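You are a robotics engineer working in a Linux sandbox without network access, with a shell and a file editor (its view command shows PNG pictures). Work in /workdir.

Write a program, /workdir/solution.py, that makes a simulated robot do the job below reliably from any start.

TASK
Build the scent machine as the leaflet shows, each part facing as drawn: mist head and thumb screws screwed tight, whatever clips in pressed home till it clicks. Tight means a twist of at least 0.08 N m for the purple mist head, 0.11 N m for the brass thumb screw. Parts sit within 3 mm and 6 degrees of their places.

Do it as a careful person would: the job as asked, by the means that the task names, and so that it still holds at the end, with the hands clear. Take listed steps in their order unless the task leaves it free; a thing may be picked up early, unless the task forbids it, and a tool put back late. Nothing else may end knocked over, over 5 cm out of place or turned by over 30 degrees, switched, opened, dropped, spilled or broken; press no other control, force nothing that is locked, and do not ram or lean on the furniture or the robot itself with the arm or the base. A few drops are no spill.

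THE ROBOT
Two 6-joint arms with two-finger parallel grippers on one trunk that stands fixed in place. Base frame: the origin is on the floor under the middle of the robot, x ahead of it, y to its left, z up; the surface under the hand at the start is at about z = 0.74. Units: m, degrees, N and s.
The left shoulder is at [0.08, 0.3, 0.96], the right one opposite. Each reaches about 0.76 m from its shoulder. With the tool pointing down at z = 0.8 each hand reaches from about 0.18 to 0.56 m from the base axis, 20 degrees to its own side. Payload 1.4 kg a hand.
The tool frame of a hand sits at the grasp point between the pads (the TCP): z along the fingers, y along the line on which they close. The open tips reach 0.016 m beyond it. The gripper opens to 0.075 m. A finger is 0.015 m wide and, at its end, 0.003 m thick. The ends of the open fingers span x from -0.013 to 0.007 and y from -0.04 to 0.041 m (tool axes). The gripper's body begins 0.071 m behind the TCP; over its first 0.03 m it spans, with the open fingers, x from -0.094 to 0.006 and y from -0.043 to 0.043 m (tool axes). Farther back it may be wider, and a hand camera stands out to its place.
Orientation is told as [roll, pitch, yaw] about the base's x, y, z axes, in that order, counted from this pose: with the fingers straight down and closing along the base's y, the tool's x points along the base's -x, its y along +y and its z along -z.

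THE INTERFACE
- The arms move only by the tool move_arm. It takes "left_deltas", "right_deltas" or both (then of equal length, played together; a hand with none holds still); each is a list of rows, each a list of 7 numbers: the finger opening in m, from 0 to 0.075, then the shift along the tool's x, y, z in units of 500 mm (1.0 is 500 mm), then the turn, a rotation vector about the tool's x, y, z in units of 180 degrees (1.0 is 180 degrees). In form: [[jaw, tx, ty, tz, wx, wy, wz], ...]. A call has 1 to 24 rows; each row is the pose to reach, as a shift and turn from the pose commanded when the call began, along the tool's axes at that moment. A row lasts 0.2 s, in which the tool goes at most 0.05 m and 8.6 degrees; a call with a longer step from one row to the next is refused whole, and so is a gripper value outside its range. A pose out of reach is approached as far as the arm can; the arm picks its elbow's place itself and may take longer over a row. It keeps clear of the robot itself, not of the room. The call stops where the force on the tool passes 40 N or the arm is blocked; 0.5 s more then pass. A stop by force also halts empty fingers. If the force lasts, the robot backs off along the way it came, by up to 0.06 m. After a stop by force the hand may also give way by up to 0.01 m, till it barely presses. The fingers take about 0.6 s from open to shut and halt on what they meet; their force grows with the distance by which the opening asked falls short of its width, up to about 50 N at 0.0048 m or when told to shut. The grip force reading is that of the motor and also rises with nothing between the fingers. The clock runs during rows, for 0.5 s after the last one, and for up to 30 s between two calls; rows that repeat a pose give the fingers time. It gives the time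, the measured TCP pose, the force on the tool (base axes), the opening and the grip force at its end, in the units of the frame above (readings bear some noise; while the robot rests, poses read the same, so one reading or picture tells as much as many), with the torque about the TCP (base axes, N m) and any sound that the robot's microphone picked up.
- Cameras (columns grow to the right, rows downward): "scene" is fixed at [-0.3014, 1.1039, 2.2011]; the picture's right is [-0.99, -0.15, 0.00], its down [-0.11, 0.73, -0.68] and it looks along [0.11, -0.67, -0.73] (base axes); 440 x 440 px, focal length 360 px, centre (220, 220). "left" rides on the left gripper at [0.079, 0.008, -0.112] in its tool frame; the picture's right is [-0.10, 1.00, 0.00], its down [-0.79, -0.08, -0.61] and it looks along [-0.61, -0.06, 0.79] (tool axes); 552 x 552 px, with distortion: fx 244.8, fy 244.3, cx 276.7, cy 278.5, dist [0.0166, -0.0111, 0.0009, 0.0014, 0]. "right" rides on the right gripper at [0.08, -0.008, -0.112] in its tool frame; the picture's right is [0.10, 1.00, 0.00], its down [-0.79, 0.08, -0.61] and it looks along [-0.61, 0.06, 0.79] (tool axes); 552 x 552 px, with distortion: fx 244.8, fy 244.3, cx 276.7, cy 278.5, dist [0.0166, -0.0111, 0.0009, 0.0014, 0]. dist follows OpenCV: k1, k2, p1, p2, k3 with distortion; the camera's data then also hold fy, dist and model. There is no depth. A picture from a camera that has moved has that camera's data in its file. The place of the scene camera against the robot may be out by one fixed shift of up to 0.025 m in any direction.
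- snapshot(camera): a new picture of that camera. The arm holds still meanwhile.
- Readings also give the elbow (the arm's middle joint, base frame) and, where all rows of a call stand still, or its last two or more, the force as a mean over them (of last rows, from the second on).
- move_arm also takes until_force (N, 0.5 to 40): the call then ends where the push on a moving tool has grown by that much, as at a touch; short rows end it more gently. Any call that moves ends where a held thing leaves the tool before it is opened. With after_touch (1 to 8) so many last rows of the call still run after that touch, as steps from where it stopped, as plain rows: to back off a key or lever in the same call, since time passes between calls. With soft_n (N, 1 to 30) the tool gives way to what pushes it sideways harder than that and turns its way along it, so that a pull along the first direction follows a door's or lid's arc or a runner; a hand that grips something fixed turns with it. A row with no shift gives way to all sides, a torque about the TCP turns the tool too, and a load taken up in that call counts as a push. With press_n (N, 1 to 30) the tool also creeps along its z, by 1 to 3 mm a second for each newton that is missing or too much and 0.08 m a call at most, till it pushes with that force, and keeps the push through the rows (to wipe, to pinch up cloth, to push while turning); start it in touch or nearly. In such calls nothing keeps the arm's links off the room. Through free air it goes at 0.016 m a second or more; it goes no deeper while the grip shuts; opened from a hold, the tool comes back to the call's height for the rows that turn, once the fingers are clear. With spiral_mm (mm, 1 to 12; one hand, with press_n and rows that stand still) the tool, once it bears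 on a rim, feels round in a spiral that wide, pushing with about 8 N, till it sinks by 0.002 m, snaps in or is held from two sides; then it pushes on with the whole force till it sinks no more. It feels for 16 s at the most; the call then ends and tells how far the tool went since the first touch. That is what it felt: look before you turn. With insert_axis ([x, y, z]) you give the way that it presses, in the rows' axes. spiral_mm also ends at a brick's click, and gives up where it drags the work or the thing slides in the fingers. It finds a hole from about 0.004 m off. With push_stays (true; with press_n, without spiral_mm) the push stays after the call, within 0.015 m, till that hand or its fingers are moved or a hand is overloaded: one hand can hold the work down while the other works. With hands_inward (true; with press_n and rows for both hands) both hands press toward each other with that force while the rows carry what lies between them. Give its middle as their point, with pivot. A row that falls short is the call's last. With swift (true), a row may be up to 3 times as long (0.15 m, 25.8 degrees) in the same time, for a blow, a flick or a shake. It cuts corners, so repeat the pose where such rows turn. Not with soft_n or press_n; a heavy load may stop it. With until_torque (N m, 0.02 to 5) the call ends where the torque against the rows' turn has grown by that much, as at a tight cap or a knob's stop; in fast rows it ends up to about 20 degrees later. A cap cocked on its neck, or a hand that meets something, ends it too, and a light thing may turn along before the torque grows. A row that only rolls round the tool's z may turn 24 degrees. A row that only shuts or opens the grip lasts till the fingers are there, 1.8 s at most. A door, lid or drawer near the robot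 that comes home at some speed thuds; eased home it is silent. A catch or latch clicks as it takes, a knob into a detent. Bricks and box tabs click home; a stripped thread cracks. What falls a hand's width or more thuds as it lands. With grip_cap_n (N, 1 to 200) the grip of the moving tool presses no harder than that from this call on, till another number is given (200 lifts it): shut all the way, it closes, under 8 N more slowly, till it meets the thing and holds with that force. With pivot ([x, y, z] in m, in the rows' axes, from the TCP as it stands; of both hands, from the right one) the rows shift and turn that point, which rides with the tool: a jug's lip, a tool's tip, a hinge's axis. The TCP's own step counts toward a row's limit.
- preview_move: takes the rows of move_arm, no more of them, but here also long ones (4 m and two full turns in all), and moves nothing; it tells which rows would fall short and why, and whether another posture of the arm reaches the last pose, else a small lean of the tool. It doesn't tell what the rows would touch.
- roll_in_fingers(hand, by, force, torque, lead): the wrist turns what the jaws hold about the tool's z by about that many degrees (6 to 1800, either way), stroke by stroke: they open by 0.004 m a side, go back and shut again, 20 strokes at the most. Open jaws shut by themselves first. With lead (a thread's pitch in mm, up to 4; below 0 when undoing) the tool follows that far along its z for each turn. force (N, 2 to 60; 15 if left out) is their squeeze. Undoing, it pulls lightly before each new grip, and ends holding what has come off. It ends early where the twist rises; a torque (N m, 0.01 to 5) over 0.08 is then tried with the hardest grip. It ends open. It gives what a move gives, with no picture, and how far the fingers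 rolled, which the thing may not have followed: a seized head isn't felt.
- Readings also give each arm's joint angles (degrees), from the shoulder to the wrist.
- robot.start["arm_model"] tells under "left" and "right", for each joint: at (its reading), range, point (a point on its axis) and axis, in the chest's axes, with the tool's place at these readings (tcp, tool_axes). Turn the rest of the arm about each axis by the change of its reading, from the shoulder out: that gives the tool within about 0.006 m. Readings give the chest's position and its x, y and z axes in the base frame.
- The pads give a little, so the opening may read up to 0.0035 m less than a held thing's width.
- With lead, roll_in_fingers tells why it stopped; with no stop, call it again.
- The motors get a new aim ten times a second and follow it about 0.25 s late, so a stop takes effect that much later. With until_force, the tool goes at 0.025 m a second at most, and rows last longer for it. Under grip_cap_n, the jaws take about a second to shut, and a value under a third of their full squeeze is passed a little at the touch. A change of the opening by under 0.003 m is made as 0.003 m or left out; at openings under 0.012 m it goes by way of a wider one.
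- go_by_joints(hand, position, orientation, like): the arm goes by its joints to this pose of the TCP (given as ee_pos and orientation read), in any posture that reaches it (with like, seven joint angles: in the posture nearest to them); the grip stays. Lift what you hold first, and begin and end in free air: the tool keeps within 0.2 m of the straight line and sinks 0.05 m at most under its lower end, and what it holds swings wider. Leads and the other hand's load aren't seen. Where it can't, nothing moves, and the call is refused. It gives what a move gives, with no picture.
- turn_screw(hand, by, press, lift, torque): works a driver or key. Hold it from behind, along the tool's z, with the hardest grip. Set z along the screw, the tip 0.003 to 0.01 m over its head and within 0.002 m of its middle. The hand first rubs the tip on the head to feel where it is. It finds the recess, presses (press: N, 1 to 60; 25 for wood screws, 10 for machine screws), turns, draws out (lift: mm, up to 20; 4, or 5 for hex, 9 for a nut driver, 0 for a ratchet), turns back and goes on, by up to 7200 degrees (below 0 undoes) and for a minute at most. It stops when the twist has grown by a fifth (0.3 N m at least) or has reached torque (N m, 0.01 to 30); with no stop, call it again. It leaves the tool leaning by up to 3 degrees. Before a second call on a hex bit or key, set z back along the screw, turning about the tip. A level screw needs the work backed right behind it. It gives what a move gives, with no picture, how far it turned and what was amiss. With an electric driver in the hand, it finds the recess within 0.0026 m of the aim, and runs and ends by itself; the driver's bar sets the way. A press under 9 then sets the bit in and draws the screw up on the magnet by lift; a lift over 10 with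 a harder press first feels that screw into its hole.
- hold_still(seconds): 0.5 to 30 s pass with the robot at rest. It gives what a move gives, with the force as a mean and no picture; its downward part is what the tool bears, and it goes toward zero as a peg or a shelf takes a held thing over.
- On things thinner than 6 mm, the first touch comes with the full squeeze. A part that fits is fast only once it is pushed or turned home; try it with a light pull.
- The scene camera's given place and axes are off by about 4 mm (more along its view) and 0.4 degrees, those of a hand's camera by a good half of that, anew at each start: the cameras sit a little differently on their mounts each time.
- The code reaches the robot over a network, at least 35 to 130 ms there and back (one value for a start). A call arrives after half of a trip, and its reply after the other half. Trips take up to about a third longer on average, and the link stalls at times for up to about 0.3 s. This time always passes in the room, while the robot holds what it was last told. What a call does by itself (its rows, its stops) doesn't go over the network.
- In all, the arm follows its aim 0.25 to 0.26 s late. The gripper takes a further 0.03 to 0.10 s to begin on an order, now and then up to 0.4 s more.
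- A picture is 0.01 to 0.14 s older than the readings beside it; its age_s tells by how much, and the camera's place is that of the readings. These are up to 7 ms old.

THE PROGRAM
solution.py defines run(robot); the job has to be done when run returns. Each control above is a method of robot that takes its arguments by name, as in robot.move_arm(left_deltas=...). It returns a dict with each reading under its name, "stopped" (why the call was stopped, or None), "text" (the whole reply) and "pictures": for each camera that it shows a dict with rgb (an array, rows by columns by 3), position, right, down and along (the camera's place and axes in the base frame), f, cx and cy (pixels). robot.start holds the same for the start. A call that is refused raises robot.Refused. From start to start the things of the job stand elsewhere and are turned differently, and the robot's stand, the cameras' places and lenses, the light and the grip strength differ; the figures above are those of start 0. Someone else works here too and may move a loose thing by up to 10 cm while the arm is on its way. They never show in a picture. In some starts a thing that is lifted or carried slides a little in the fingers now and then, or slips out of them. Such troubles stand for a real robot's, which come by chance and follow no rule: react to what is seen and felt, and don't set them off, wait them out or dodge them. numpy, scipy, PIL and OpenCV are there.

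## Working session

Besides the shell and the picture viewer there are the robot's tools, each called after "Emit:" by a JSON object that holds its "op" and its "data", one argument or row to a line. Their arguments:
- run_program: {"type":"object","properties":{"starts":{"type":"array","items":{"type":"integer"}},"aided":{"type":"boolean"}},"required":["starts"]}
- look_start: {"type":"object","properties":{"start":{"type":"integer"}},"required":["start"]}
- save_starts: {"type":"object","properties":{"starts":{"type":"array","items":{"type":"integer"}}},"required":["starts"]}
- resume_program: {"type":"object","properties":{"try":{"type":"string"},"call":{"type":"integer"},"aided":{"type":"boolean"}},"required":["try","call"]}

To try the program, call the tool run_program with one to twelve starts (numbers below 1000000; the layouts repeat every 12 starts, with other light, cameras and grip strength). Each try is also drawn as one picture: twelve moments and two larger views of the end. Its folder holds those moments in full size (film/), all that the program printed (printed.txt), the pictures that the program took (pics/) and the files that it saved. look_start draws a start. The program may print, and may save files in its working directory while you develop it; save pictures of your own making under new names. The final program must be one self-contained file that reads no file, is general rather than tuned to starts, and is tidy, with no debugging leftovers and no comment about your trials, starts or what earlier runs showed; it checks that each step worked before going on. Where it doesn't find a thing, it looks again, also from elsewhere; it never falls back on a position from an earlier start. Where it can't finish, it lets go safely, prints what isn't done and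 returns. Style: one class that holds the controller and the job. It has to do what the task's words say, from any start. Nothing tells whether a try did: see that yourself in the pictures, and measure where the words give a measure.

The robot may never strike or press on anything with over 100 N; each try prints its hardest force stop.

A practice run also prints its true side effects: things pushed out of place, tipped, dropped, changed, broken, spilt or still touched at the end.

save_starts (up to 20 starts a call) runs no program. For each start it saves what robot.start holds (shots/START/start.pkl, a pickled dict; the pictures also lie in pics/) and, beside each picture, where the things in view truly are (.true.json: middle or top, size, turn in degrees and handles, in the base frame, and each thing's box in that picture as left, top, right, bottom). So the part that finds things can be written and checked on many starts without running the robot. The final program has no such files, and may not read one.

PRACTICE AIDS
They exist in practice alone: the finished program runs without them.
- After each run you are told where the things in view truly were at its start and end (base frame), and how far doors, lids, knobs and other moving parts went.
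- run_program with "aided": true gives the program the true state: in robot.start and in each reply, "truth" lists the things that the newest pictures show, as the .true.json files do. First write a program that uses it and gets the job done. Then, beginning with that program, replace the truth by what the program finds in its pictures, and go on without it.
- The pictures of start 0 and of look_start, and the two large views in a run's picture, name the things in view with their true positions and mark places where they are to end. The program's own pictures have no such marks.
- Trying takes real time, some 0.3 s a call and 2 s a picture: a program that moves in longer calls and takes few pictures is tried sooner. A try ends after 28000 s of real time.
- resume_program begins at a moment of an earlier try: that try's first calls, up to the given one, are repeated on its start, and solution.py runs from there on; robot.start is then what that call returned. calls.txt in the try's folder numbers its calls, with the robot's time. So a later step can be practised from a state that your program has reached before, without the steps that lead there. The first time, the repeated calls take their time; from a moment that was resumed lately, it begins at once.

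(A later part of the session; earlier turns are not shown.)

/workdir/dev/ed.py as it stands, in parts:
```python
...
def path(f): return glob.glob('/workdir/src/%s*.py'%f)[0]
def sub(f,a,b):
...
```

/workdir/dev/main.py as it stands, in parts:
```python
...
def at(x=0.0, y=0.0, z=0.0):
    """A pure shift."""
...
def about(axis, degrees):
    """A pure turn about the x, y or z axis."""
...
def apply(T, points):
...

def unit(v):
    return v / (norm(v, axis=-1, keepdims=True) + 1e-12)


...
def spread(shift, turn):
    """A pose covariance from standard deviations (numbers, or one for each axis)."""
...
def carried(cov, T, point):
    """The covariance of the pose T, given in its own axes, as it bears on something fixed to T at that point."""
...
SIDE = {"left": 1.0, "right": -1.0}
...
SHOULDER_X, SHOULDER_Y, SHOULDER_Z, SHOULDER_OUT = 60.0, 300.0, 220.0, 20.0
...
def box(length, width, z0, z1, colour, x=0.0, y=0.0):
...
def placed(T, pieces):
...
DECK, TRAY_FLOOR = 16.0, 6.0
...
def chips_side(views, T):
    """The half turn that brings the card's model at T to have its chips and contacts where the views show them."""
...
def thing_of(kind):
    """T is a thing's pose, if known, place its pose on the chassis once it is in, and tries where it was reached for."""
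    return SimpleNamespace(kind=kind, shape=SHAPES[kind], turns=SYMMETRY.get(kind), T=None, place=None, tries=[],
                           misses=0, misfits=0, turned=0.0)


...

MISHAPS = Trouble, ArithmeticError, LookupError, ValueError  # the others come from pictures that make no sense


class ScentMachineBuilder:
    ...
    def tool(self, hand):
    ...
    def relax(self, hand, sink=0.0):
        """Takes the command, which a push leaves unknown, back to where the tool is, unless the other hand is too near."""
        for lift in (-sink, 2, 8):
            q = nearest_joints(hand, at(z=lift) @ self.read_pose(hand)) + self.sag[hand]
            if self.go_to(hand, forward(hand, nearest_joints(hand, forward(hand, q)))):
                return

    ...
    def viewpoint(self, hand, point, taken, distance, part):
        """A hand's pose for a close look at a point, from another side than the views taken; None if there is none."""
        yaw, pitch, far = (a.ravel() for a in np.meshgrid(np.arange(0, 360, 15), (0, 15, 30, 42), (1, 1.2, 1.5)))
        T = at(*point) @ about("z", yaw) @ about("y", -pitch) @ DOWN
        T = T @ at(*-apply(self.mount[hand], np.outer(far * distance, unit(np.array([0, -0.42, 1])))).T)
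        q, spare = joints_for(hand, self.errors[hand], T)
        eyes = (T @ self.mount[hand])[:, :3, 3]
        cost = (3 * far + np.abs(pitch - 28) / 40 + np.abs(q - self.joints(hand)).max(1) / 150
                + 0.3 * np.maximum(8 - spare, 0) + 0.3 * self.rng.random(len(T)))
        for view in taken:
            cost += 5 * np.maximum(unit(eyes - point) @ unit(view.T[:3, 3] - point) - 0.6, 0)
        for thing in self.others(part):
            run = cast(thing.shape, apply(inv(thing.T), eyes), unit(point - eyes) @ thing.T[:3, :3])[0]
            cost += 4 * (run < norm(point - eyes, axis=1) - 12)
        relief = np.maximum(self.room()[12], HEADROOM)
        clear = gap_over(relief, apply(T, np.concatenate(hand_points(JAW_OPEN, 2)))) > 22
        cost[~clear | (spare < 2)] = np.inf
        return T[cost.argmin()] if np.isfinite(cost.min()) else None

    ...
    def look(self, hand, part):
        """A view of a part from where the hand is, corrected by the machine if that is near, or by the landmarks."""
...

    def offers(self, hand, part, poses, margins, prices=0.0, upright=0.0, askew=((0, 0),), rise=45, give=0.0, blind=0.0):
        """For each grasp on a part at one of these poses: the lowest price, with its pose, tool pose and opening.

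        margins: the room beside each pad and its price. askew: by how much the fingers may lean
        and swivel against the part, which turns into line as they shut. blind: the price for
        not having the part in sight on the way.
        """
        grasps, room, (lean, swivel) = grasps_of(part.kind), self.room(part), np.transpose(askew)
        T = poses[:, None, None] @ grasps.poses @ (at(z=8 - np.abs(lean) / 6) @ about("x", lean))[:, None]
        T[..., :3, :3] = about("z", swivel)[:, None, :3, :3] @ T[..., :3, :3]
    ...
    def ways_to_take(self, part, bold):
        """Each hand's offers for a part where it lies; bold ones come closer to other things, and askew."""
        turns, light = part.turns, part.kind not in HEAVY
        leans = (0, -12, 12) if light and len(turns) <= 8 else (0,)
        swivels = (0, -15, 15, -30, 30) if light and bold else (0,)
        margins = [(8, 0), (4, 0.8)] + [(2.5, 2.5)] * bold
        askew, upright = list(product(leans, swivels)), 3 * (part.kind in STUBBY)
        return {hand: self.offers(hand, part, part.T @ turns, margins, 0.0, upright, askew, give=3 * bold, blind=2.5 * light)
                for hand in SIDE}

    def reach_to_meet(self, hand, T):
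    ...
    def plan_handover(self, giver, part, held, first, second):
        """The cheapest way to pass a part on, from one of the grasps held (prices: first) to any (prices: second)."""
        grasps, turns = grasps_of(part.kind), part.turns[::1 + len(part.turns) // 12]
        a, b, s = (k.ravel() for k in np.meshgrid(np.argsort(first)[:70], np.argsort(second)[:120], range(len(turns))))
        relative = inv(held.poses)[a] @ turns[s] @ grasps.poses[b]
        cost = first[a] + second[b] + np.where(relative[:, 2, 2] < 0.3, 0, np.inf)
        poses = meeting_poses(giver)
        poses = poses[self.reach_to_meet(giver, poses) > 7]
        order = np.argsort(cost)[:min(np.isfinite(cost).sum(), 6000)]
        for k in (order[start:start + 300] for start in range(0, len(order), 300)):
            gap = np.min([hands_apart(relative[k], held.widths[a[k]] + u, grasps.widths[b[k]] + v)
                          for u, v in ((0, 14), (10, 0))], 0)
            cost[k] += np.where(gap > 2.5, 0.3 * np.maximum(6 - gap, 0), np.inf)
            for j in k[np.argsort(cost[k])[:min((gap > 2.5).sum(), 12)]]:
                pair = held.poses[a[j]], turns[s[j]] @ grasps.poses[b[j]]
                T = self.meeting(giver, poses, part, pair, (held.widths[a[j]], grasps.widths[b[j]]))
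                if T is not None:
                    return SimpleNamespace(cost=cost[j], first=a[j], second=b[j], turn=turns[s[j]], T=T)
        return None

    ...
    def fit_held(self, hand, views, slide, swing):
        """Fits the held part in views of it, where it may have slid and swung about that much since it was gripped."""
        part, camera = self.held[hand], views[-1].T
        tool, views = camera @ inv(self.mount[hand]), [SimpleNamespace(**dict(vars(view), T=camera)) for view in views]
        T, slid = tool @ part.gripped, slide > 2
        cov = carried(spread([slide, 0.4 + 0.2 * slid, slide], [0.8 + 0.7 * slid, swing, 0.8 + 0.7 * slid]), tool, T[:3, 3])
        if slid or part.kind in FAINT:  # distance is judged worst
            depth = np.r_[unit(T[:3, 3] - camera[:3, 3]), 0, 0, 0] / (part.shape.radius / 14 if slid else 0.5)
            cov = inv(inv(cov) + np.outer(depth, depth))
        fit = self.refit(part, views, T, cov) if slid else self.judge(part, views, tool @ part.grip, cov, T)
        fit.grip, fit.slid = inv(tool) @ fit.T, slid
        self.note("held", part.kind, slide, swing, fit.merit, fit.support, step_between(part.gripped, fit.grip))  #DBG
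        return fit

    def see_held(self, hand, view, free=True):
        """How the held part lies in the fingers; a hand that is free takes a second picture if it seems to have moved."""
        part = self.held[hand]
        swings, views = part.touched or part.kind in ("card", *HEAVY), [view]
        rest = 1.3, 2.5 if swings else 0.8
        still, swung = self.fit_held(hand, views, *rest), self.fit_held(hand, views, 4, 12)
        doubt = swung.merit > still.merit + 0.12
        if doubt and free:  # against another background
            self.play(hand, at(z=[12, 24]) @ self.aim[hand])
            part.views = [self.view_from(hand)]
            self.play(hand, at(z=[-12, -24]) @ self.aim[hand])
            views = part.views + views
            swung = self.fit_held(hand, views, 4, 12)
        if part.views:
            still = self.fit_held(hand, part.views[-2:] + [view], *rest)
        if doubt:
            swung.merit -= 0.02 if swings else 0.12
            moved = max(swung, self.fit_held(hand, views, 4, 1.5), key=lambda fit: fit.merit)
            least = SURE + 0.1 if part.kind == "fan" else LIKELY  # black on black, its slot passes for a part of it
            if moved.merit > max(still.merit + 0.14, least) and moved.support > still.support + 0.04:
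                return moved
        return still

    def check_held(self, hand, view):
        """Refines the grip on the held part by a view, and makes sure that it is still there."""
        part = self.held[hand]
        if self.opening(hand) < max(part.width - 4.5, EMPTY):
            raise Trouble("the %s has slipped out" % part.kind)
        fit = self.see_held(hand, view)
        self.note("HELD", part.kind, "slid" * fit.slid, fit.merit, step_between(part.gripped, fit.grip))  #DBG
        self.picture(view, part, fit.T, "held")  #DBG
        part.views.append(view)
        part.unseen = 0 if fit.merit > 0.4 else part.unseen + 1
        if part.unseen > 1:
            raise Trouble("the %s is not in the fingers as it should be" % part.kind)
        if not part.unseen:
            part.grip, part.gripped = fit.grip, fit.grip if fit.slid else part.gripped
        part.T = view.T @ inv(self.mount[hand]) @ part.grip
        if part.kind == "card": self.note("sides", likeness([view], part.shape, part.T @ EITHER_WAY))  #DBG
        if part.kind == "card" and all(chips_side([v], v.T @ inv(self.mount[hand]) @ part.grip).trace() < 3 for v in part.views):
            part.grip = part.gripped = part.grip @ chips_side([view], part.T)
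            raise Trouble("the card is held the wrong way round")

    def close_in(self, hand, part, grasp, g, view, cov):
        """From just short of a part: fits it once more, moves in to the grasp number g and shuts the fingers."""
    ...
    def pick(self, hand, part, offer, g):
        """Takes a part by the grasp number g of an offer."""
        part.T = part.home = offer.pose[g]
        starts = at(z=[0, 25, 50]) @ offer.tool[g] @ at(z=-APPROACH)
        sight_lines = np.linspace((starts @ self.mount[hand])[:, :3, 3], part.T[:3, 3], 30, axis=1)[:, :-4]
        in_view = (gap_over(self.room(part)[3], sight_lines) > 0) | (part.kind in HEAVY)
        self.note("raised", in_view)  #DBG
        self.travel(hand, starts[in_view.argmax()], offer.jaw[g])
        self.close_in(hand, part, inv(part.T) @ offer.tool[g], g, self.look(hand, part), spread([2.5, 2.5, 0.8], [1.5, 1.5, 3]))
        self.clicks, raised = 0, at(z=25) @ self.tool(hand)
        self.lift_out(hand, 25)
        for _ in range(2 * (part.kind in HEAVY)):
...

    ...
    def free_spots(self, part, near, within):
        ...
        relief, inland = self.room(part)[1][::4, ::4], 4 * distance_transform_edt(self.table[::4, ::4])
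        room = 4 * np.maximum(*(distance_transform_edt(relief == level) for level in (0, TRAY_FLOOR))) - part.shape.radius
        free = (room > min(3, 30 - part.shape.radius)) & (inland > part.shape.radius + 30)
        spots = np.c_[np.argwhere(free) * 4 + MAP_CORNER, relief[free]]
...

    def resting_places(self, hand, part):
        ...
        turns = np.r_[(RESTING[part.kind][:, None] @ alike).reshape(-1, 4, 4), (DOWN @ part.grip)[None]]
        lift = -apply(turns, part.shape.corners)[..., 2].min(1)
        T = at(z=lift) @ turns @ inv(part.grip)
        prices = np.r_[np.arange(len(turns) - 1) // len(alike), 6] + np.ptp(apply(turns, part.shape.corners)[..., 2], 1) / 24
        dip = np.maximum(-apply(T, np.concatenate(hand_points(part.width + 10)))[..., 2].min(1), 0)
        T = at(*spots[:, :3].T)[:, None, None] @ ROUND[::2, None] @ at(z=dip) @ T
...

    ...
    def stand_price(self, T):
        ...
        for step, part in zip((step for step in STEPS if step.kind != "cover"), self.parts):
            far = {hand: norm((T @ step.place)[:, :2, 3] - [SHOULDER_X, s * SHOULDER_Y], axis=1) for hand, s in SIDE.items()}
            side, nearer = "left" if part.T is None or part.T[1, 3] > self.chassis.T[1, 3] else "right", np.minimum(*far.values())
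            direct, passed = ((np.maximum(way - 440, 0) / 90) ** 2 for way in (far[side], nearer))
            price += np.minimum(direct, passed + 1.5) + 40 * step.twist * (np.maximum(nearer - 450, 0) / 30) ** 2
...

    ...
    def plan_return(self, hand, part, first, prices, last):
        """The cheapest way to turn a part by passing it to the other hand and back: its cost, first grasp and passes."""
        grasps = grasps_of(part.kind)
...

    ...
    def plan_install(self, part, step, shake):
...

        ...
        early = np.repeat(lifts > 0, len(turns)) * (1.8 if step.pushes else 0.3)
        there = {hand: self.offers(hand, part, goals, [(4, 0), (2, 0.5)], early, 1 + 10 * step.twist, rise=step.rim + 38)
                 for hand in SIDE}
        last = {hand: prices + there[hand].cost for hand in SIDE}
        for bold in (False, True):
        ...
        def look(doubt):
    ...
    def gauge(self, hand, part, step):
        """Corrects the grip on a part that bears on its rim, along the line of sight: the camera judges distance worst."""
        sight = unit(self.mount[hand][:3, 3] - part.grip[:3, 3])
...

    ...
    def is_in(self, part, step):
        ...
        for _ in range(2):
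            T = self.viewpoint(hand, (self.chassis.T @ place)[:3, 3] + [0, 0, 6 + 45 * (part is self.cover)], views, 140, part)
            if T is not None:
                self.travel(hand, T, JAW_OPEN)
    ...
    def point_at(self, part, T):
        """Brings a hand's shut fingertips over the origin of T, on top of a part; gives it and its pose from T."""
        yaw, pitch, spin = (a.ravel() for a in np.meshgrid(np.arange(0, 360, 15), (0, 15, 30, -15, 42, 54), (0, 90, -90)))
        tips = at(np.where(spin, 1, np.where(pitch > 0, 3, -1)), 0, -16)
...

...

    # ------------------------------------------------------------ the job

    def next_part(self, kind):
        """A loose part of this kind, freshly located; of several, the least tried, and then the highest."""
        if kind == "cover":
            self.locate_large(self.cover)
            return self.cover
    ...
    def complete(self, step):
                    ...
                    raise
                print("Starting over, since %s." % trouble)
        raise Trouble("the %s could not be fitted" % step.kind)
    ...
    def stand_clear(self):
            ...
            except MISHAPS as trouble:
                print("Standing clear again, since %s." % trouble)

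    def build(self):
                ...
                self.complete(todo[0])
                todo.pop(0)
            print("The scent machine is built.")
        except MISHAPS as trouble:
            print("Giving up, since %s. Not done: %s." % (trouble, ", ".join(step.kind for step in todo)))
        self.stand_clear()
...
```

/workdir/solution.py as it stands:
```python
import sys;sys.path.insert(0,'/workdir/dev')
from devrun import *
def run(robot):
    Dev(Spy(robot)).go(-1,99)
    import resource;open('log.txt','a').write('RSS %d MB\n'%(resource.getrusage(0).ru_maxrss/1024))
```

```bash
cd /workdir; cat src/f_grasp.py | cut -c1-220; sed -n 60,75p src/n_see.py; sed -n 86,97p src/b_shapes.py; cat dev/ed.py
```

```text
# ---------------------------------------------------------------- the leaflet, and ways to hold its parts


def step_of(kind, x, y, z, rim, rest=0.0, drop=0.0, tip=0.0, clips=False, pushes=0, twist=0.0, thread=0.0):
    """A part's place on the chassis, and its fastening: a clip, or a thread of so many degrees and that twist in N m.

    rim, rest and drop are heights above that place: where the part first meets its seat, where
    it lies till it is fastened, and from where it may be let go. A part that has a snug pocket
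    is tipped by that angle to find it. One that clips is pushed so many times while it is still
    held, and only then left to the fingertips.
    """
    return SimpleNamespace(kind=kind, place=at(x, y, z), rim=rim, rest=rest, drop=drop, tip=tip, clips=clips,
                           pushes=pushes, twist=twist, thread=thread)


STEPS = [step_of("cell", -74.9, y, 23.2, 12.5, 6, 5.5, tip=5, clips=True) for y in (-38.25, 38.25, -12.75, 12.75)] + [
    step_of("card", 66, -20, 27, 8.5, 4.5, 3, tip=6, clips=True, pushes=9),
    step_of("strap", -75, 0, 35.5, 7, 1.5, clips=True, pushes=2),
    step_of("filter", -8, -46, 24, 12, drop=3, tip=6),
    step_of("fan", -8, -22, 24, 12, drop=3, tip=6),
    step_of("bottle", 68, 25, 27, 12, tip=7),
    step_of("pump", -12, 18, 29, 12, tip=8),
    step_of("tube", 68, 25, 35, 38.5, drop=12),
    step_of("bridge", 5, 18, 54, 7, 1, clips=True, pushes=2),
    step_of("mist head", 68, 25, 64, 18.5, 6, 6, twist=0.08, thread=720),
    step_of("cover", 0, 0, 3, 86, tip=3),
    *(step_of("screw", x, y, 79, 12, 4, 4, twist=0.11, thread=2185) for x, y in SCREW_POSTS),
    step_of("wheel", 45, -47, 87, 8, 2.5, 2, clips=True, pushes=2),
    step_of("nozzle", 68, 25, 89, 8.5, 5.5, 1, clips=True, pushes=4),
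]
ALL_ROUND = np.arange(0, 360, 10)
ROUND, HALF_TURN = about("z", ALL_ROUND), about("z", [0, 180])
OVER = about("x", [0, 180])
EITHER_WAY = (HALF_TURN[:, None] @ OVER).reshape(-1, 4, 4)
# The turns by which a part may be taken for itself.
SYMMETRY = {kind: ROUND for kind in ("pump", "tube", "mist head", "screw", "wheel", "nozzle")} | {
    "cell": about("x", ALL_ROUND), "strap": HALF_TURN, "filter": EITHER_WAY,
    "fan": np.r_[EITHER_WAY, EITHER_WAY @ about("y", 90)],
    "bottle": ROUND[::9], "bridge": HALF_TURN, "card": ROUND[:1], "cover": ROUND[:1], "chassis": ROUND[:1]}
# Parts whose top the cameras cannot tell from their other sides, and the turns that they miss.
LOOK_ALIKE = {"strap": OVER, "wheel": OVER, "filter": OVER, "fan": SYMMETRY["fan"]}
# Where a part may be pinched: the closing axis, the width, the point between the pads, and a price.
PINCHES = {
    "cell": [("y", 14.5, (x, 0, 0), abs(x) / 8) for x in (-14, 0, 14)] + [("x", 49.5, (0, 0, 0), 1.5)],
    "card": [("x", 50, (0, 0, z), 0) for z in (-10, 1, 12)] + [("z", 38, (x, 0, 0), 0.5) for x in (-16, 0, 16)],
    "strap": [("x", 16, (0, y, 1), abs(y) / 30) for y in (-25, 0, 25)] + [("z", 10, (0, y, 0), 1) for y in (-25, 25)],
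    "fan": [("y", 12, (0, 0, 13), 0), ("x", 40, (0, 0, 12), 0.2), ("x", 40, (0, 0, -12), 0.2)],
    "filter": [("y", 8, (0, 0, 13), 0), ("x", 40, (0, 0, 12), 0.2), ("x", 40, (0, 0, -12), 0.2)],
    "bottle": [("y", 35, (0, 0, 3), 0), ("y", 35, (0, 0, -12), 0.5), ("y", 17.5, (0, 0, 18), 1.5)],
    "pump": [("y", 27, (0, 0, 8), 0), ("y", 27, (0, 0, -14), 0.5), ("z", 50, (0, 0, 0), 2)],
    "tube": [("y", 14, (0, 0, 19.5), 0), ("y", 5.6, (0, 0, 0), 1), ("y", 5.6, (0, 0, -14), 1.2)],
    "bridge": [("y", 14, (x, 0, 0), abs(x) / 30) for x in (-14, 0, 14)]
              + [("z", 14, (x, 0, 0), 0.3) for x in (-16, 0, 16)] + [("x", 50, (0, 0, 0), 0.5)],
    "mist head": [("y", 30, (0, 0, 2), 0), ("y", 30, (0, 0, -13), 0.3), ("z", 47.4, (0, 0, 0), 2)],
    "screw": [("y", 20, (0, 0, 7), 0), ("y", 20, (0, 0, 9.5), 0.5), ("y", 4.8, (0, 0, -6), 1), ("z", 11, (0, 7, 6.5), 1.5)],
    "wheel": [("y", 22, (0, 0, 1), 0), ("z", 14, (0, 6, 0), 1)],
    "nozzle": [("y", 22, (0, 0, -3), 0)],
    "cover": [("y", 14.7, (-2, -5, 88), 0), ("x", 59, (-2, -5, 88), 0.5)],
    "chassis": [],
}
KNURLS = {"mist head": (15, 30, 30), "screw": (20, 20, 200)}  # for screwing: the TCP's height, the width, the grip
APPROACH = 28.0  # the last stretch to a part runs along the fingers
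SIGHT_LINE = np.linspace([79, 0, -112 - APPROACH], [0, 0, 8], 16)[:-2]  # from the camera, before that stretch
ASIDE = 110.0  # how far to their own sides the hands wait before and after they meet
HANDOVER_PRICE = 3.0
RELAY_PRICE = 2.0
STUBBY = "wheel", "nozzle"  # best taken from straight above, and passed on by way of the table
FAINT = "bottle", "tube", "mist head"  # their outlines tell little about their distance
ELBOW_ROOM = 24.0  # parts nearer than this to where the chassis is to stand are set aside first
FOOT = skin([box(230, 135, 0, 0.1, None)], 20)  # points under the chassis
EMPTY = 1.5  # fingers that shut closer than this hold nothing
PAD = -1.5  # the middle of the pads in the tool's x


@lru_cache
def grasps_of(kind):
    """The ways to pinch a part: tool poses in the part's axes, with their widths and prices."""
    frames = [(at(*point) @ {"x": about("z", 90), "y": np.eye(4), "z": about("x", 90)}[axis], width, price)
              for axis, width, point, price in PINCHES[kind]]
    if kind == "chassis":
        # Off its middle, the chassis swings in the fingers unless they close toward that middle.
        frames = [(at(x, y, z) @ about("z", np.degrees(np.arctan2(y, x)) + skew), width,
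                   np.hypot(x, y) / 100 * (2 + abs(skew - 90) / 7))
                  for x, y, z, width in ((22, 18, 36, 12), (-34, 48, 60, 13), (45, -47, 58, 12))
                  for skew in range(0, 180, 15)]
    poses, widths, prices = [], [], []
    for frame, width, price in frames:
        for depth, extra in ((2, 0), (7, 0.1), (11, 0.4), (13, 1.2)):
            T = (frame @ about("y", ALL_ROUND)[:, None] @ HALF_TURN @ at(-PAD, 0, -depth)).reshape(-1, 4, 4)
            near, far = hand_points(width + 3)
            T = T[depth_in(SHAPES[kind], apply(T, near[::2])).max(1) < -0.5]
            T = T[depth_in(SHAPES[kind], apply(T, far[far[:, 2] > -70][::2])).max(1) < -1.5]
            poses, widths, prices = poses + list(T), widths + [width] * len(T), prices + [price + extra] * len(T)
    return SimpleNamespace(poses=np.array(poses), widths=np.array(widths), prices=np.array(prices))


@lru_cache
def meeting_poses(hand):
    """Poses over the middle of the table in which a hand may hold something out to the other one."""
    *pose, spin = (a.ravel() for a in np.meshgrid((400, 460, 520), (-50, 0, 50), (150, 190, 230), np.arange(-150, -20, 20),
                                                  np.arange(15, 110, 15), np.arange(0, 360, 15)))
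    return hand_pose(hand, *pose) @ about("z", spin)


def way_to_meet(hand, T, count):
    """So many poses on the way by which a hand leaves a meeting at T: back along the fingers, then to its own side."""
    return np.array([at(y=SIDE[hand] * y) @ T @ at(z=-APPROACH - 12) for y in np.linspace(0, ASIDE, count)])


def on_tray(T, thing):
    return (np.abs((inv(T) @ thing.T)[:2, 3]) < [130, 140]).all()


def on_front_half(T, thing):
    return on_tray(T, thing) and (inv(T) @ thing.T)[1, 3] < 30


def beside_chassis(T, part):
    """The gap between a part and the chassis at each pose."""
    return (np.abs(apply(inv(T) @ part.T, part.shape.corners)[..., :2]) - [115, 67.5]).max(-1).min(-1)
        """The views that show much of a thing at T, the best first."""
        points = apply(T, thing.shape.points[::7])
        share = [in_sight(v, points, self.others(thing)).mean() for v in views]
        merit = [s / norm(v.T[:3, 3] - T[:3, 3]) for s, v in zip(share, views)]
        return [views[k] for k in np.argsort(merit)[::-1] if share[k] > 0.3]

    def find_large(self, thing, views, doubt):
        """Searches the table for the chassis, the cover, the leaflet or a tray; tells whether it was found."""
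        x, y, yaw = (a.ravel() for a in np.mgrid[320:760:25, -540:541:25, -180:180 if thing.kind == "chassis" else 0:15])
        T = at(x + 350 * (thing.kind == "leaflet"), y, TRAY_FLOOR * (thing.kind == "cover")) @ about("z", yaw)
        rest = [without(view, self.others(thing)) for view in views]
        scores, starts = likeness(rest[::2], thing.shape, T), []
        if thing.kind == "fittings tray" and self.cover.T is not None:
            scores[apart(T, self.cover.T)[0] < 200] = -1
        for _ in range(3):
            starts.append(T[scores.argmax()])
                          for z, x0, x1, y0, y1 in FINGER[:sections]])
        pieces += [prism(rings[0] - [0, 0, 0.9], rings[0], None)]
        pieces += [prism(back, front, None, rims=False) for front, back in zip(rings, rings[1:])]
    return pieces


HAND_BODY = [box(102, 88, -104, -70, None, -44), cylinder(70, -205, -104, None, -44),
             box(80, 30, -150, -122, None, 30), *placed(at(79, 0, -112) @ about("y", -37.7), [box(26, 44, -26, 2, None)])]
ONE_FINGER, BODY = solid(finger_pieces(0)[len(FINGER):], 20), solid(HAND_BODY, 20)
JAW_OPEN = 75.0


"""sub(file, old, new): exact unique replacement in src/; span(file, start, end, new): replaces from start up to (not including) end"""
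import glob
def path(f): return glob.glob('/workdir/src/%s*.py'%f)[0]
def sub(f,a,b):
    s=open(path(f)).read();assert s.count(a)==1,(f,s.count(a),a[:70]);open(path(f),'w').write(s.replace(a,b))
def span(f,a,z,b):
    s=open(path(f)).read();assert s.count(a)==1,(f,s.count(a),a[:70]);i=s.index(a);j=s.index(z,i+1) if z else len(s);open(path(f),'w').write(s[:i]+b+s[j:])
```

```bash
cd /workdir/dev; cat > /tmp/e61.py <<'E'
from ed import *
sub('b','''             box(80, 30, -150, -122, None, 30), *placed(at(79, 0, -112) @ about("y", -37.7), [box(26, 44, -26, 2, None)])]
''','''             box(80, 30, -150, -122, None, 30),
             *placed(at(79, 0, -112) @ about("y", -37.7), [box(26, 44, -26, 2, None)])]
''')
sub('f','''("y", 4.8, (0, 0, -6), 1), ("z", 11, (0, 7, 6.5), 1.5)],''','''("y", 4.8, (0, 0, -6), 1),
              ("z", 11, (0, 7, 6.5), 1.5)],''')
sub('f','''    *pose, spin = (a.ravel() for a in np.meshgrid((400, 460, 520), (-50, 0, 50), (150, 190, 230), np.arange(-150, -20, 20),
                                                  np.arange(15, 110, 15), np.arange(0, 360, 15)))
''','''    *pose, spin = every_mix((400, 460, 520), (-50, 0, 50), (150, 190, 230), np.arange(-150, -20, 20),
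                            np.arange(15, 110, 15), np.arange(0, 360, 15))
''')
sub('a','''def unit(v):''','''def every_mix(*choices):
    """All combinations of some lists of numbers, as one flat array for each list."""
    return [grid.ravel() for grid in np.meshgrid(*choices)]


def unit(v):''')
sub('o','''(a.ravel() for a in np.meshgrid(np.arange(0, 360, 15), (0, 15, 30, 42), (1, 1.2, 1.5)))''','''every_mix(np.arange(0, 360, 15), (0, 15, 30, 42), (1, 1.2, 1.5))''')
sub('q','''(k.ravel() for k in np.meshgrid(np.argsort(first)[:70], np.argsort(second)[:120], range(len(turns))))''','''every_mix(np.argsort(first)[:70], np.argsort(second)[:120], range(len(turns)))''')
sub('r','''(a.ravel() for a in np.meshgrid(np.arange(0, 360, 15), (0, 15, 30, -15, 42, 54), (0, 90, -90)))''','''every_mix(np.arange(0, 360, 15), (0, 15, 30, -15, 42, 54), (0, 90, -90))''')
sub('m','''"""T is a thing's pose, if known, place its pose on the chassis once it is in, and tries where it was reached for."""''','''"""T is a thing's pose, if known, place its pose on the chassis once it is in, tries where it was reached for."""''')
sub('m','''MISHAPS = Trouble, ArithmeticError, LookupError, ValueError  # the others come from pictures that make no sense
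''','''# All but the first come from pictures that make no sense.
MISHAPS = Trouble, ArithmeticError, LookupError, TypeError, ValueError, cv2.error
''')
sub('n','''        x, y, yaw = (a.ravel() for a in np.mgrid[320:760:25, -540:541:25, -180:180 if thing.kind == "chassis" else 0:15])
''','''        x, y, yaw = np.mgrid[320:760:25, -540:541:25, -180:180 if thing.kind == "chassis" else 0:15].reshape(3, -1)
''')
sub('o','''"""Takes the command, which a push leaves unknown, back to where the tool is, unless the other hand is too near."""''','''"""Takes the command, which a push leaves unknown, back to the tool, unless the other hand is too near."""''')
sub('q','''prices=0.0, upright=0.0, askew=((0, 0),), rise=45, give=0.0, blind=0.0):''','''prices=0.0, upright=0.0, askew=((0, 0),), rise=45, give=0.0,
               blind=0.0):''')
sub('q','''        return {hand: self.offers(hand, part, part.T @ turns, margins, 0.0, upright, askew, give=3 * bold, blind=2.5 * light)
                for hand in SIDE}
''','''        return {hand: self.offers(hand, part, part.T @ turns, margins, upright=upright, askew=askew, give=3 * bold,
                                  blind=2.5 * light) for hand in SIDE}
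''')
sub('q','''        cov = carried(spread([slide, 0.4 + 0.2 * slid, slide], [0.8 + 0.7 * slid, swing, 0.8 + 0.7 * slid]), tool, T[:3, 3])
''','''        across, wobble = (0.6, 1.5) if slid else (0.4, 0.8)
        cov = carried(spread([slide, across, slide], [wobble, swing, wobble]), tool, T[:3, 3])
''')
sub('q','''"""How the held part lies in the fingers; a hand that is free takes a second picture if it seems to have moved."""''','''"""How the held part lies in the fingers; a free hand takes a second picture if it seems to have moved."""''')
sub('q','''        if part.kind == "card" and all(chips_side([v], v.T @ inv(self.mount[hand]) @ part.grip).trace() < 3 for v in part.views):
''','''        if part.kind == "card" and all(chips_side([seen], seen.T @ inv(self.mount[hand]) @ part.grip).trace() < 3
                                       for seen in part.views):
''')
sub('q','''        self.close_in(hand, part, inv(part.T) @ offer.tool[g], g, self.look(hand, part), spread([2.5, 2.5, 0.8], [1.5, 1.5, 3]))
''','''        grasp = inv(part.T) @ offer.tool[g]
        self.close_in(hand, part, grasp, g, self.look(hand, part), spread([2.5, 2.5, 0.8], [1.5, 1.5, 3]))
''')
sub('q','''        room = 4 * np.maximum(*(distance_transform_edt(relief == level) for level in (0, TRAY_FLOOR))) - part.shape.radius
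''','''        flat = np.maximum(*(distance_transform_edt(relief == level) for level in (0, TRAY_FLOOR)))
        room = 4 * flat - part.shape.radius
''')
sub('q','''        lift = -apply(turns, part.shape.corners)[..., 2].min(1)
        T = at(z=lift) @ turns @ inv(part.grip)
        prices = np.r_[np.arange(len(turns) - 1) // len(alike), 6] + np.ptp(apply(turns, part.shape.corners)[..., 2], 1) / 24
''','''        heights = apply(turns, part.shape.corners)[..., 2]
        T = at(z=-heights.min(1)) @ turns @ inv(part.grip)
        prices = np.r_[np.arange(len(turns) - 1) // len(alike), 6] + np.ptp(heights, 1) / 24
''')
sub('q','''            far = {hand: norm((T @ step.place)[:, :2, 3] - [SHOULDER_X, s * SHOULDER_Y], axis=1) for hand, s in SIDE.items()}
            side, nearer = "left" if part.T is None or part.T[1, 3] > self.chassis.T[1, 3] else "right", np.minimum(*far.values())
''','''            places = (T @ step.place)[:, :2, 3]
            far = {hand: norm(places - [SHOULDER_X, s * SHOULDER_Y], axis=1) for hand, s in SIDE.items()}
            side = "left" if part.T is None or part.T[1, 3] > self.chassis.T[1, 3] else "right"
            nearer = np.minimum(*far.values())
''')
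sub('r','''"""The cheapest way to turn a part by passing it to the other hand and back: its cost, first grasp and passes."""''','''"""The cheapest way to turn a part by passing it to the other hand and back: cost, first grasp and passes."""''')
sub('r','''        there = {hand: self.offers(hand, part, goals, [(4, 0), (2, 0.5)], early, 1 + 10 * step.twist, rise=step.rim + 38)
                 for hand in SIDE}
''','''        there = {hand: self.offers(hand, part, goals, [(4, 0), (2, 0.5)], early, upright=1 + 10 * step.twist,
                                   rise=step.rim + 38) for hand in SIDE}
''')
sub('r','''"""Corrects the grip on a part that bears on its rim, along the line of sight: the camera judges distance worst."""''','''"""Corrects the grip on a part that bears on its rim, along the line of sight, which is judged worst."""''')
sub('r','''            T = self.viewpoint(hand, (self.chassis.T @ place)[:3, 3] + [0, 0, 6 + 45 * (part is self.cover)], views, 140, part)
''','''            point = (self.chassis.T @ place)[:3, 3] + [0, 0, 6 + 45 * (part is self.cover)]
            T = self.viewpoint(hand, point, views, 140, part)
''')
# progress report
sub('r','''    # ------------------------------------------------------------ the job

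''','''    # ------------------------------------------------------------ the job

    def report(self, words):
        print("%4.0f s: %s." % (self.reading["clock"], words))

''')
s=open(path('r')).read()
s=s.replace('print("Starting over, since %s." % trouble)','self.report("starting over, since %s" % trouble)')
s=s.replace('print("Standing clear again, since %s." % trouble)','self.report("standing clear again, since %s" % trouble)')
s=s.replace('''                todo.pop(0)
            print("The scent machine is built.")''','''                self.report("the %s is in" % todo.pop(0).kind)
            self.report("the scent machine is built")''')
s=s.replace('''print("Giving up, since %s. Not done: %s." % (trouble, ", ".join(step.kind for step in todo)))''','''self.report("giving up, since %s. Not done: %s" % (trouble, ", ".join(step.kind for step in todo)))''')
s=s.replace('''def run(robot):
''','''def run(robot):
    cv2.setNumThreads(1)
''')
open(path('r'),'w').write(s)
E
PYTHONPATH=. python3 /tmp/e61.py; cd /workdir; grep -n "meshgrid" src/*.py | cut -c1-170; python3 dev/build.py final; wc solution.py; awk 'length>120' solution.py; python3 -m pyflakes solution.py 2>&1 | head; grep -c crack runs/060_*/log.txt; grep -n "note\|DBG\|self.true\|picture(\|self.save\|open(" solution.py; python3 -c "
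import time;t=time.time()
import solution;print(time.time()-t)"; sed -n 1,60p src/n_see.py | cut -c1-180
```

```text
src/a_geom.py:66:    return [grid.ravel() for grid in np.meshgrid(*choices)]
src/d_search.py:108:            a, b = np.meshgrid(*(np.arange(lo - 3 * pitch, hi + 3 * pitch, pitch)
  2672  18075 144381 solution.py
python3.13: No module named pyflakes
runs/060_start104/log.txt:0
runs/060_start106/log.txt:0
runs/060_start107/log.txt:0
runs/060_start108/log.txt:0
runs/060_start109/log.txt:0
runs/060_start110/log.txt:0
runs/060_start115/log.txt:0
runs/060_start117/log.txt:0
runs/060_start123/log.txt:0
2429:        """Looks from two sides whether a part sits in its place, and notes it if so."""
0.41637134552001953
    # ------------------------------------------------------------ looking

    def others(self, *left_out):
        """All things whose place is known, but for these."""
        return [t for t in (*self.large.values(), *self.parts) if t.T is not None and all(t is not u for u in left_out)]

    def snap(self, hand):
        picture = self.robot.snapshot(camera=hand)["pictures"][hand]
        gain = table_gain(picture["rgb"])
        if gain is not None:
            self.gain[hand] = gain
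        view = make_view(picture, self.gain[hand], self.tool(hand) @ self.mount[hand])
        view.hand, view.q, view.jaw = hand, self.joints(hand), self.opening(hand)
        for holder, part in self.held.items():
            if part:
                part.T = self.tool(holder) @ part.grip
                if holder != hand:
                    view.screens = [SimpleNamespace(shape=solid(finger_pieces(part.width), 20), T=self.tool(holder))]
        return view

    def mask_fingers(self, view):
        view.free &= 1 - outline_mask(view, finger_pieces(view.jaw), view.T @ inv(self.mount[view.hand]), 2)

    def fit_mount(self, hand, views):
        """Finds how the camera truly sits on the hand, from the outline of the open fingers."""
        for view in views:
            view.T = self.mount[hand]
        pairs = [(view, solid(finger_pieces(view.jaw, 4)), np.eye(4), []) for view in views]
        for _, shape, _, _ in pairs:
            shape.sharp[:] = False
        fits = [fit_edges(pairs, at(*start), spread(2, 0.25), (6, 4, 3, 2, 1.5, 1.5), np.eye(4))
                for start in ((0, 0, 0), (2, 2, 0), (2, -2, 0), (-2, 2, 0), (-2, -2, 0))]
        best = max(fits, key=lambda fit: fit.support)
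        self.mount[hand] = inv(best.T) @ self.mount[hand]
        self.note("mount", hand, best.support, step_between(np.eye(4), best.T))  #DBG

    def place_cameras(self, views):
        for view in views:
            view.T = true_pose(view.hand, self.errors[view.hand], view.q) @ self.mount[view.hand]

    def sight(self, thing, view, T, doubt):
        """Fits a large thing, believed within about doubt mm of T, in a single view."""
        starts, reaches = [T], (3, 2, 2, 1.5)
        if doubt > 3:
            cov = spread([0.7, 0.7, 0.35], [0.06, 0.06, 0.14]) * doubt ** 2
            tried, scores = climb(partial(likeness, [view], thing.shape), np.array([T] * 4), cov, self.rng, 6)
            starts = tried[np.argsort(-scores)[:2]] if doubt > 10 else [T, tried[scores.argmax()]]
            reaches = (9, 7, 5, 4, 3, 2, 1.5)
        pairs, prior = [(view, thing.shape, np.eye(4), self.others(thing))], spread(doubt, doubt / 5)
        fits = [fit_edges(pairs, start, prior, reaches, T) for start in starts]
        if doubt > 3 and self.table is not None and max(fit.support for fit in fits) < 0.7:
            fits += [fit_edges(pairs, start, prior, (4, 3, 2, 2, 1.5), T)
                     for start in lined_up(view, thing.shape, T, 2 * cov, self.others(thing), self.rng)]
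        fit = max(fits, key=lambda fit: fit.support)
        cov = 2 * inv(fit.information + 1e-4 * np.eye(6)) + carried(spread(0.7, 0.12), view.T, T[:3, 3])
        return SimpleNamespace(thing=thing, hand=view.hand, q=view.q, T=fit.T, seen=inv(view.T) @ fit.T, cov=cov,
                               support=fit.support, count=fit.count)

    def showing(self, thing, T, views):
        """The views that show much of a thing at T, the best first."""
```

```bash
cd /workdir; python3 - <<'E'
import symtable,builtins,ast
src=open('solution.py').read()
import solution
top=symtable.symtable(src,'s','exec')
def walk(t):
    for s in t.get_symbols():
        if s.is_global() and s.is_referenced() and not hasattr(solution,s.get_name()) and not hasattr(builtins,s.get_name()): print('undefined',t.get_name(),s.get_name())
        if t.get_type()=='function' and s.is_local() and not s.is_referenced() and s.get_name()!='_' and not any(s.get_name() in c.get_identifiers() for c in t.get_children()): print('unused',t.get_name(),s.get_name())
    for c in t.get_children(): walk(c)
walk(top)
tree=ast.parse(src)
attrs={n.attr for n in ast.walk(tree) if isinstance(n,ast.Attribute) and isinstance(n.value,ast.Name) and n.value.id=='self' and isinstance(n.ctx,ast.Load)}
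stored={n.attr for n in ast.walk(tree) if isinstance(n,ast.Attribute) and isinstance(n.value,ast.Name) and n.value.id=='self' and isinstance(n.ctx,ast.Store)}
print('missing',[a for a in attrs if a not in stored and not hasattr(solution.ScentMachineBuilder,a)])
E
cp -r src src_061; cp solution.py /tmp/sol_061.py; df -h /workdir | tail -1; du -sh runs/060_start104; free -m
```

```text
undefined top y
undefined top x
undefined top kind
undefined top k
undefined top name
undefined top z
unused cylinder x
unused cylinder y
unused cylinder a
unused placed T
unused solid count
unused genexpr .0
unused depth_in flat
unused finger_pieces jaw
unused finger_pieces s
unused genexpr .0
unused genexpr .0
unused without colours
unused genexpr .0
unused genexpr .0
unused genexpr .0
unused genexpr .0
unused genexpr .0
unused calibrate mounts
unused hand_points every
unused hand_points half
unused genexpr .0
unused genexpr .0
unused way_to_meet hand
unused way_to_meet T
unused others left_out
unused genexpr .0
unused sight reaches
unused sight pairs
unused sight prior
unused genexpr .0
unused showing self
unused showing points
unused try_out doubt
unused take doubt
unused genexpr .0
unused genexpr .0
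unused genexpr .0
unused genexpr .0
unused fit_about yaws
unused fit_about free
unused genexpr .0
unused search boards
unused search colour
unused genexpr .0
unused genexpr .0
unused genexpr .0
unused genexpr .0
unused room relief
unused travel pace
unused genexpr .0
unused genexpr .0
unused genexpr .0
unused genexpr .0
unused hunt sure
unused genexpr .0
unused genexpr .0
unused genexpr .0
unused genexpr .0
unused offers hand
unused offers rise
unused ways_to_take self
unused ways_to_take margins
unused ways_to_take askew
unused ways_to_take upright
unused reach_to_meet self
unused genexpr .0
unused genexpr .0
unused genexpr .0
unused genexpr .0
unused stand_price places
unused genexpr .0
unused genexpr .0
unused genexpr .0
unused genexpr .0
unused plan_install goals
unused plan_install early
unused genexpr .0
unused point_at price
unused genexpr .0
unused genexpr .0
unused genexpr .0
missing []
/dev/vda        252G   19G   63G  24% /
195M	runs/060_start104
               total        used        free      shared  buff/cache   available
Mem:            3984         443        2759          13        1055        3541
Swap:              0           0           0
```

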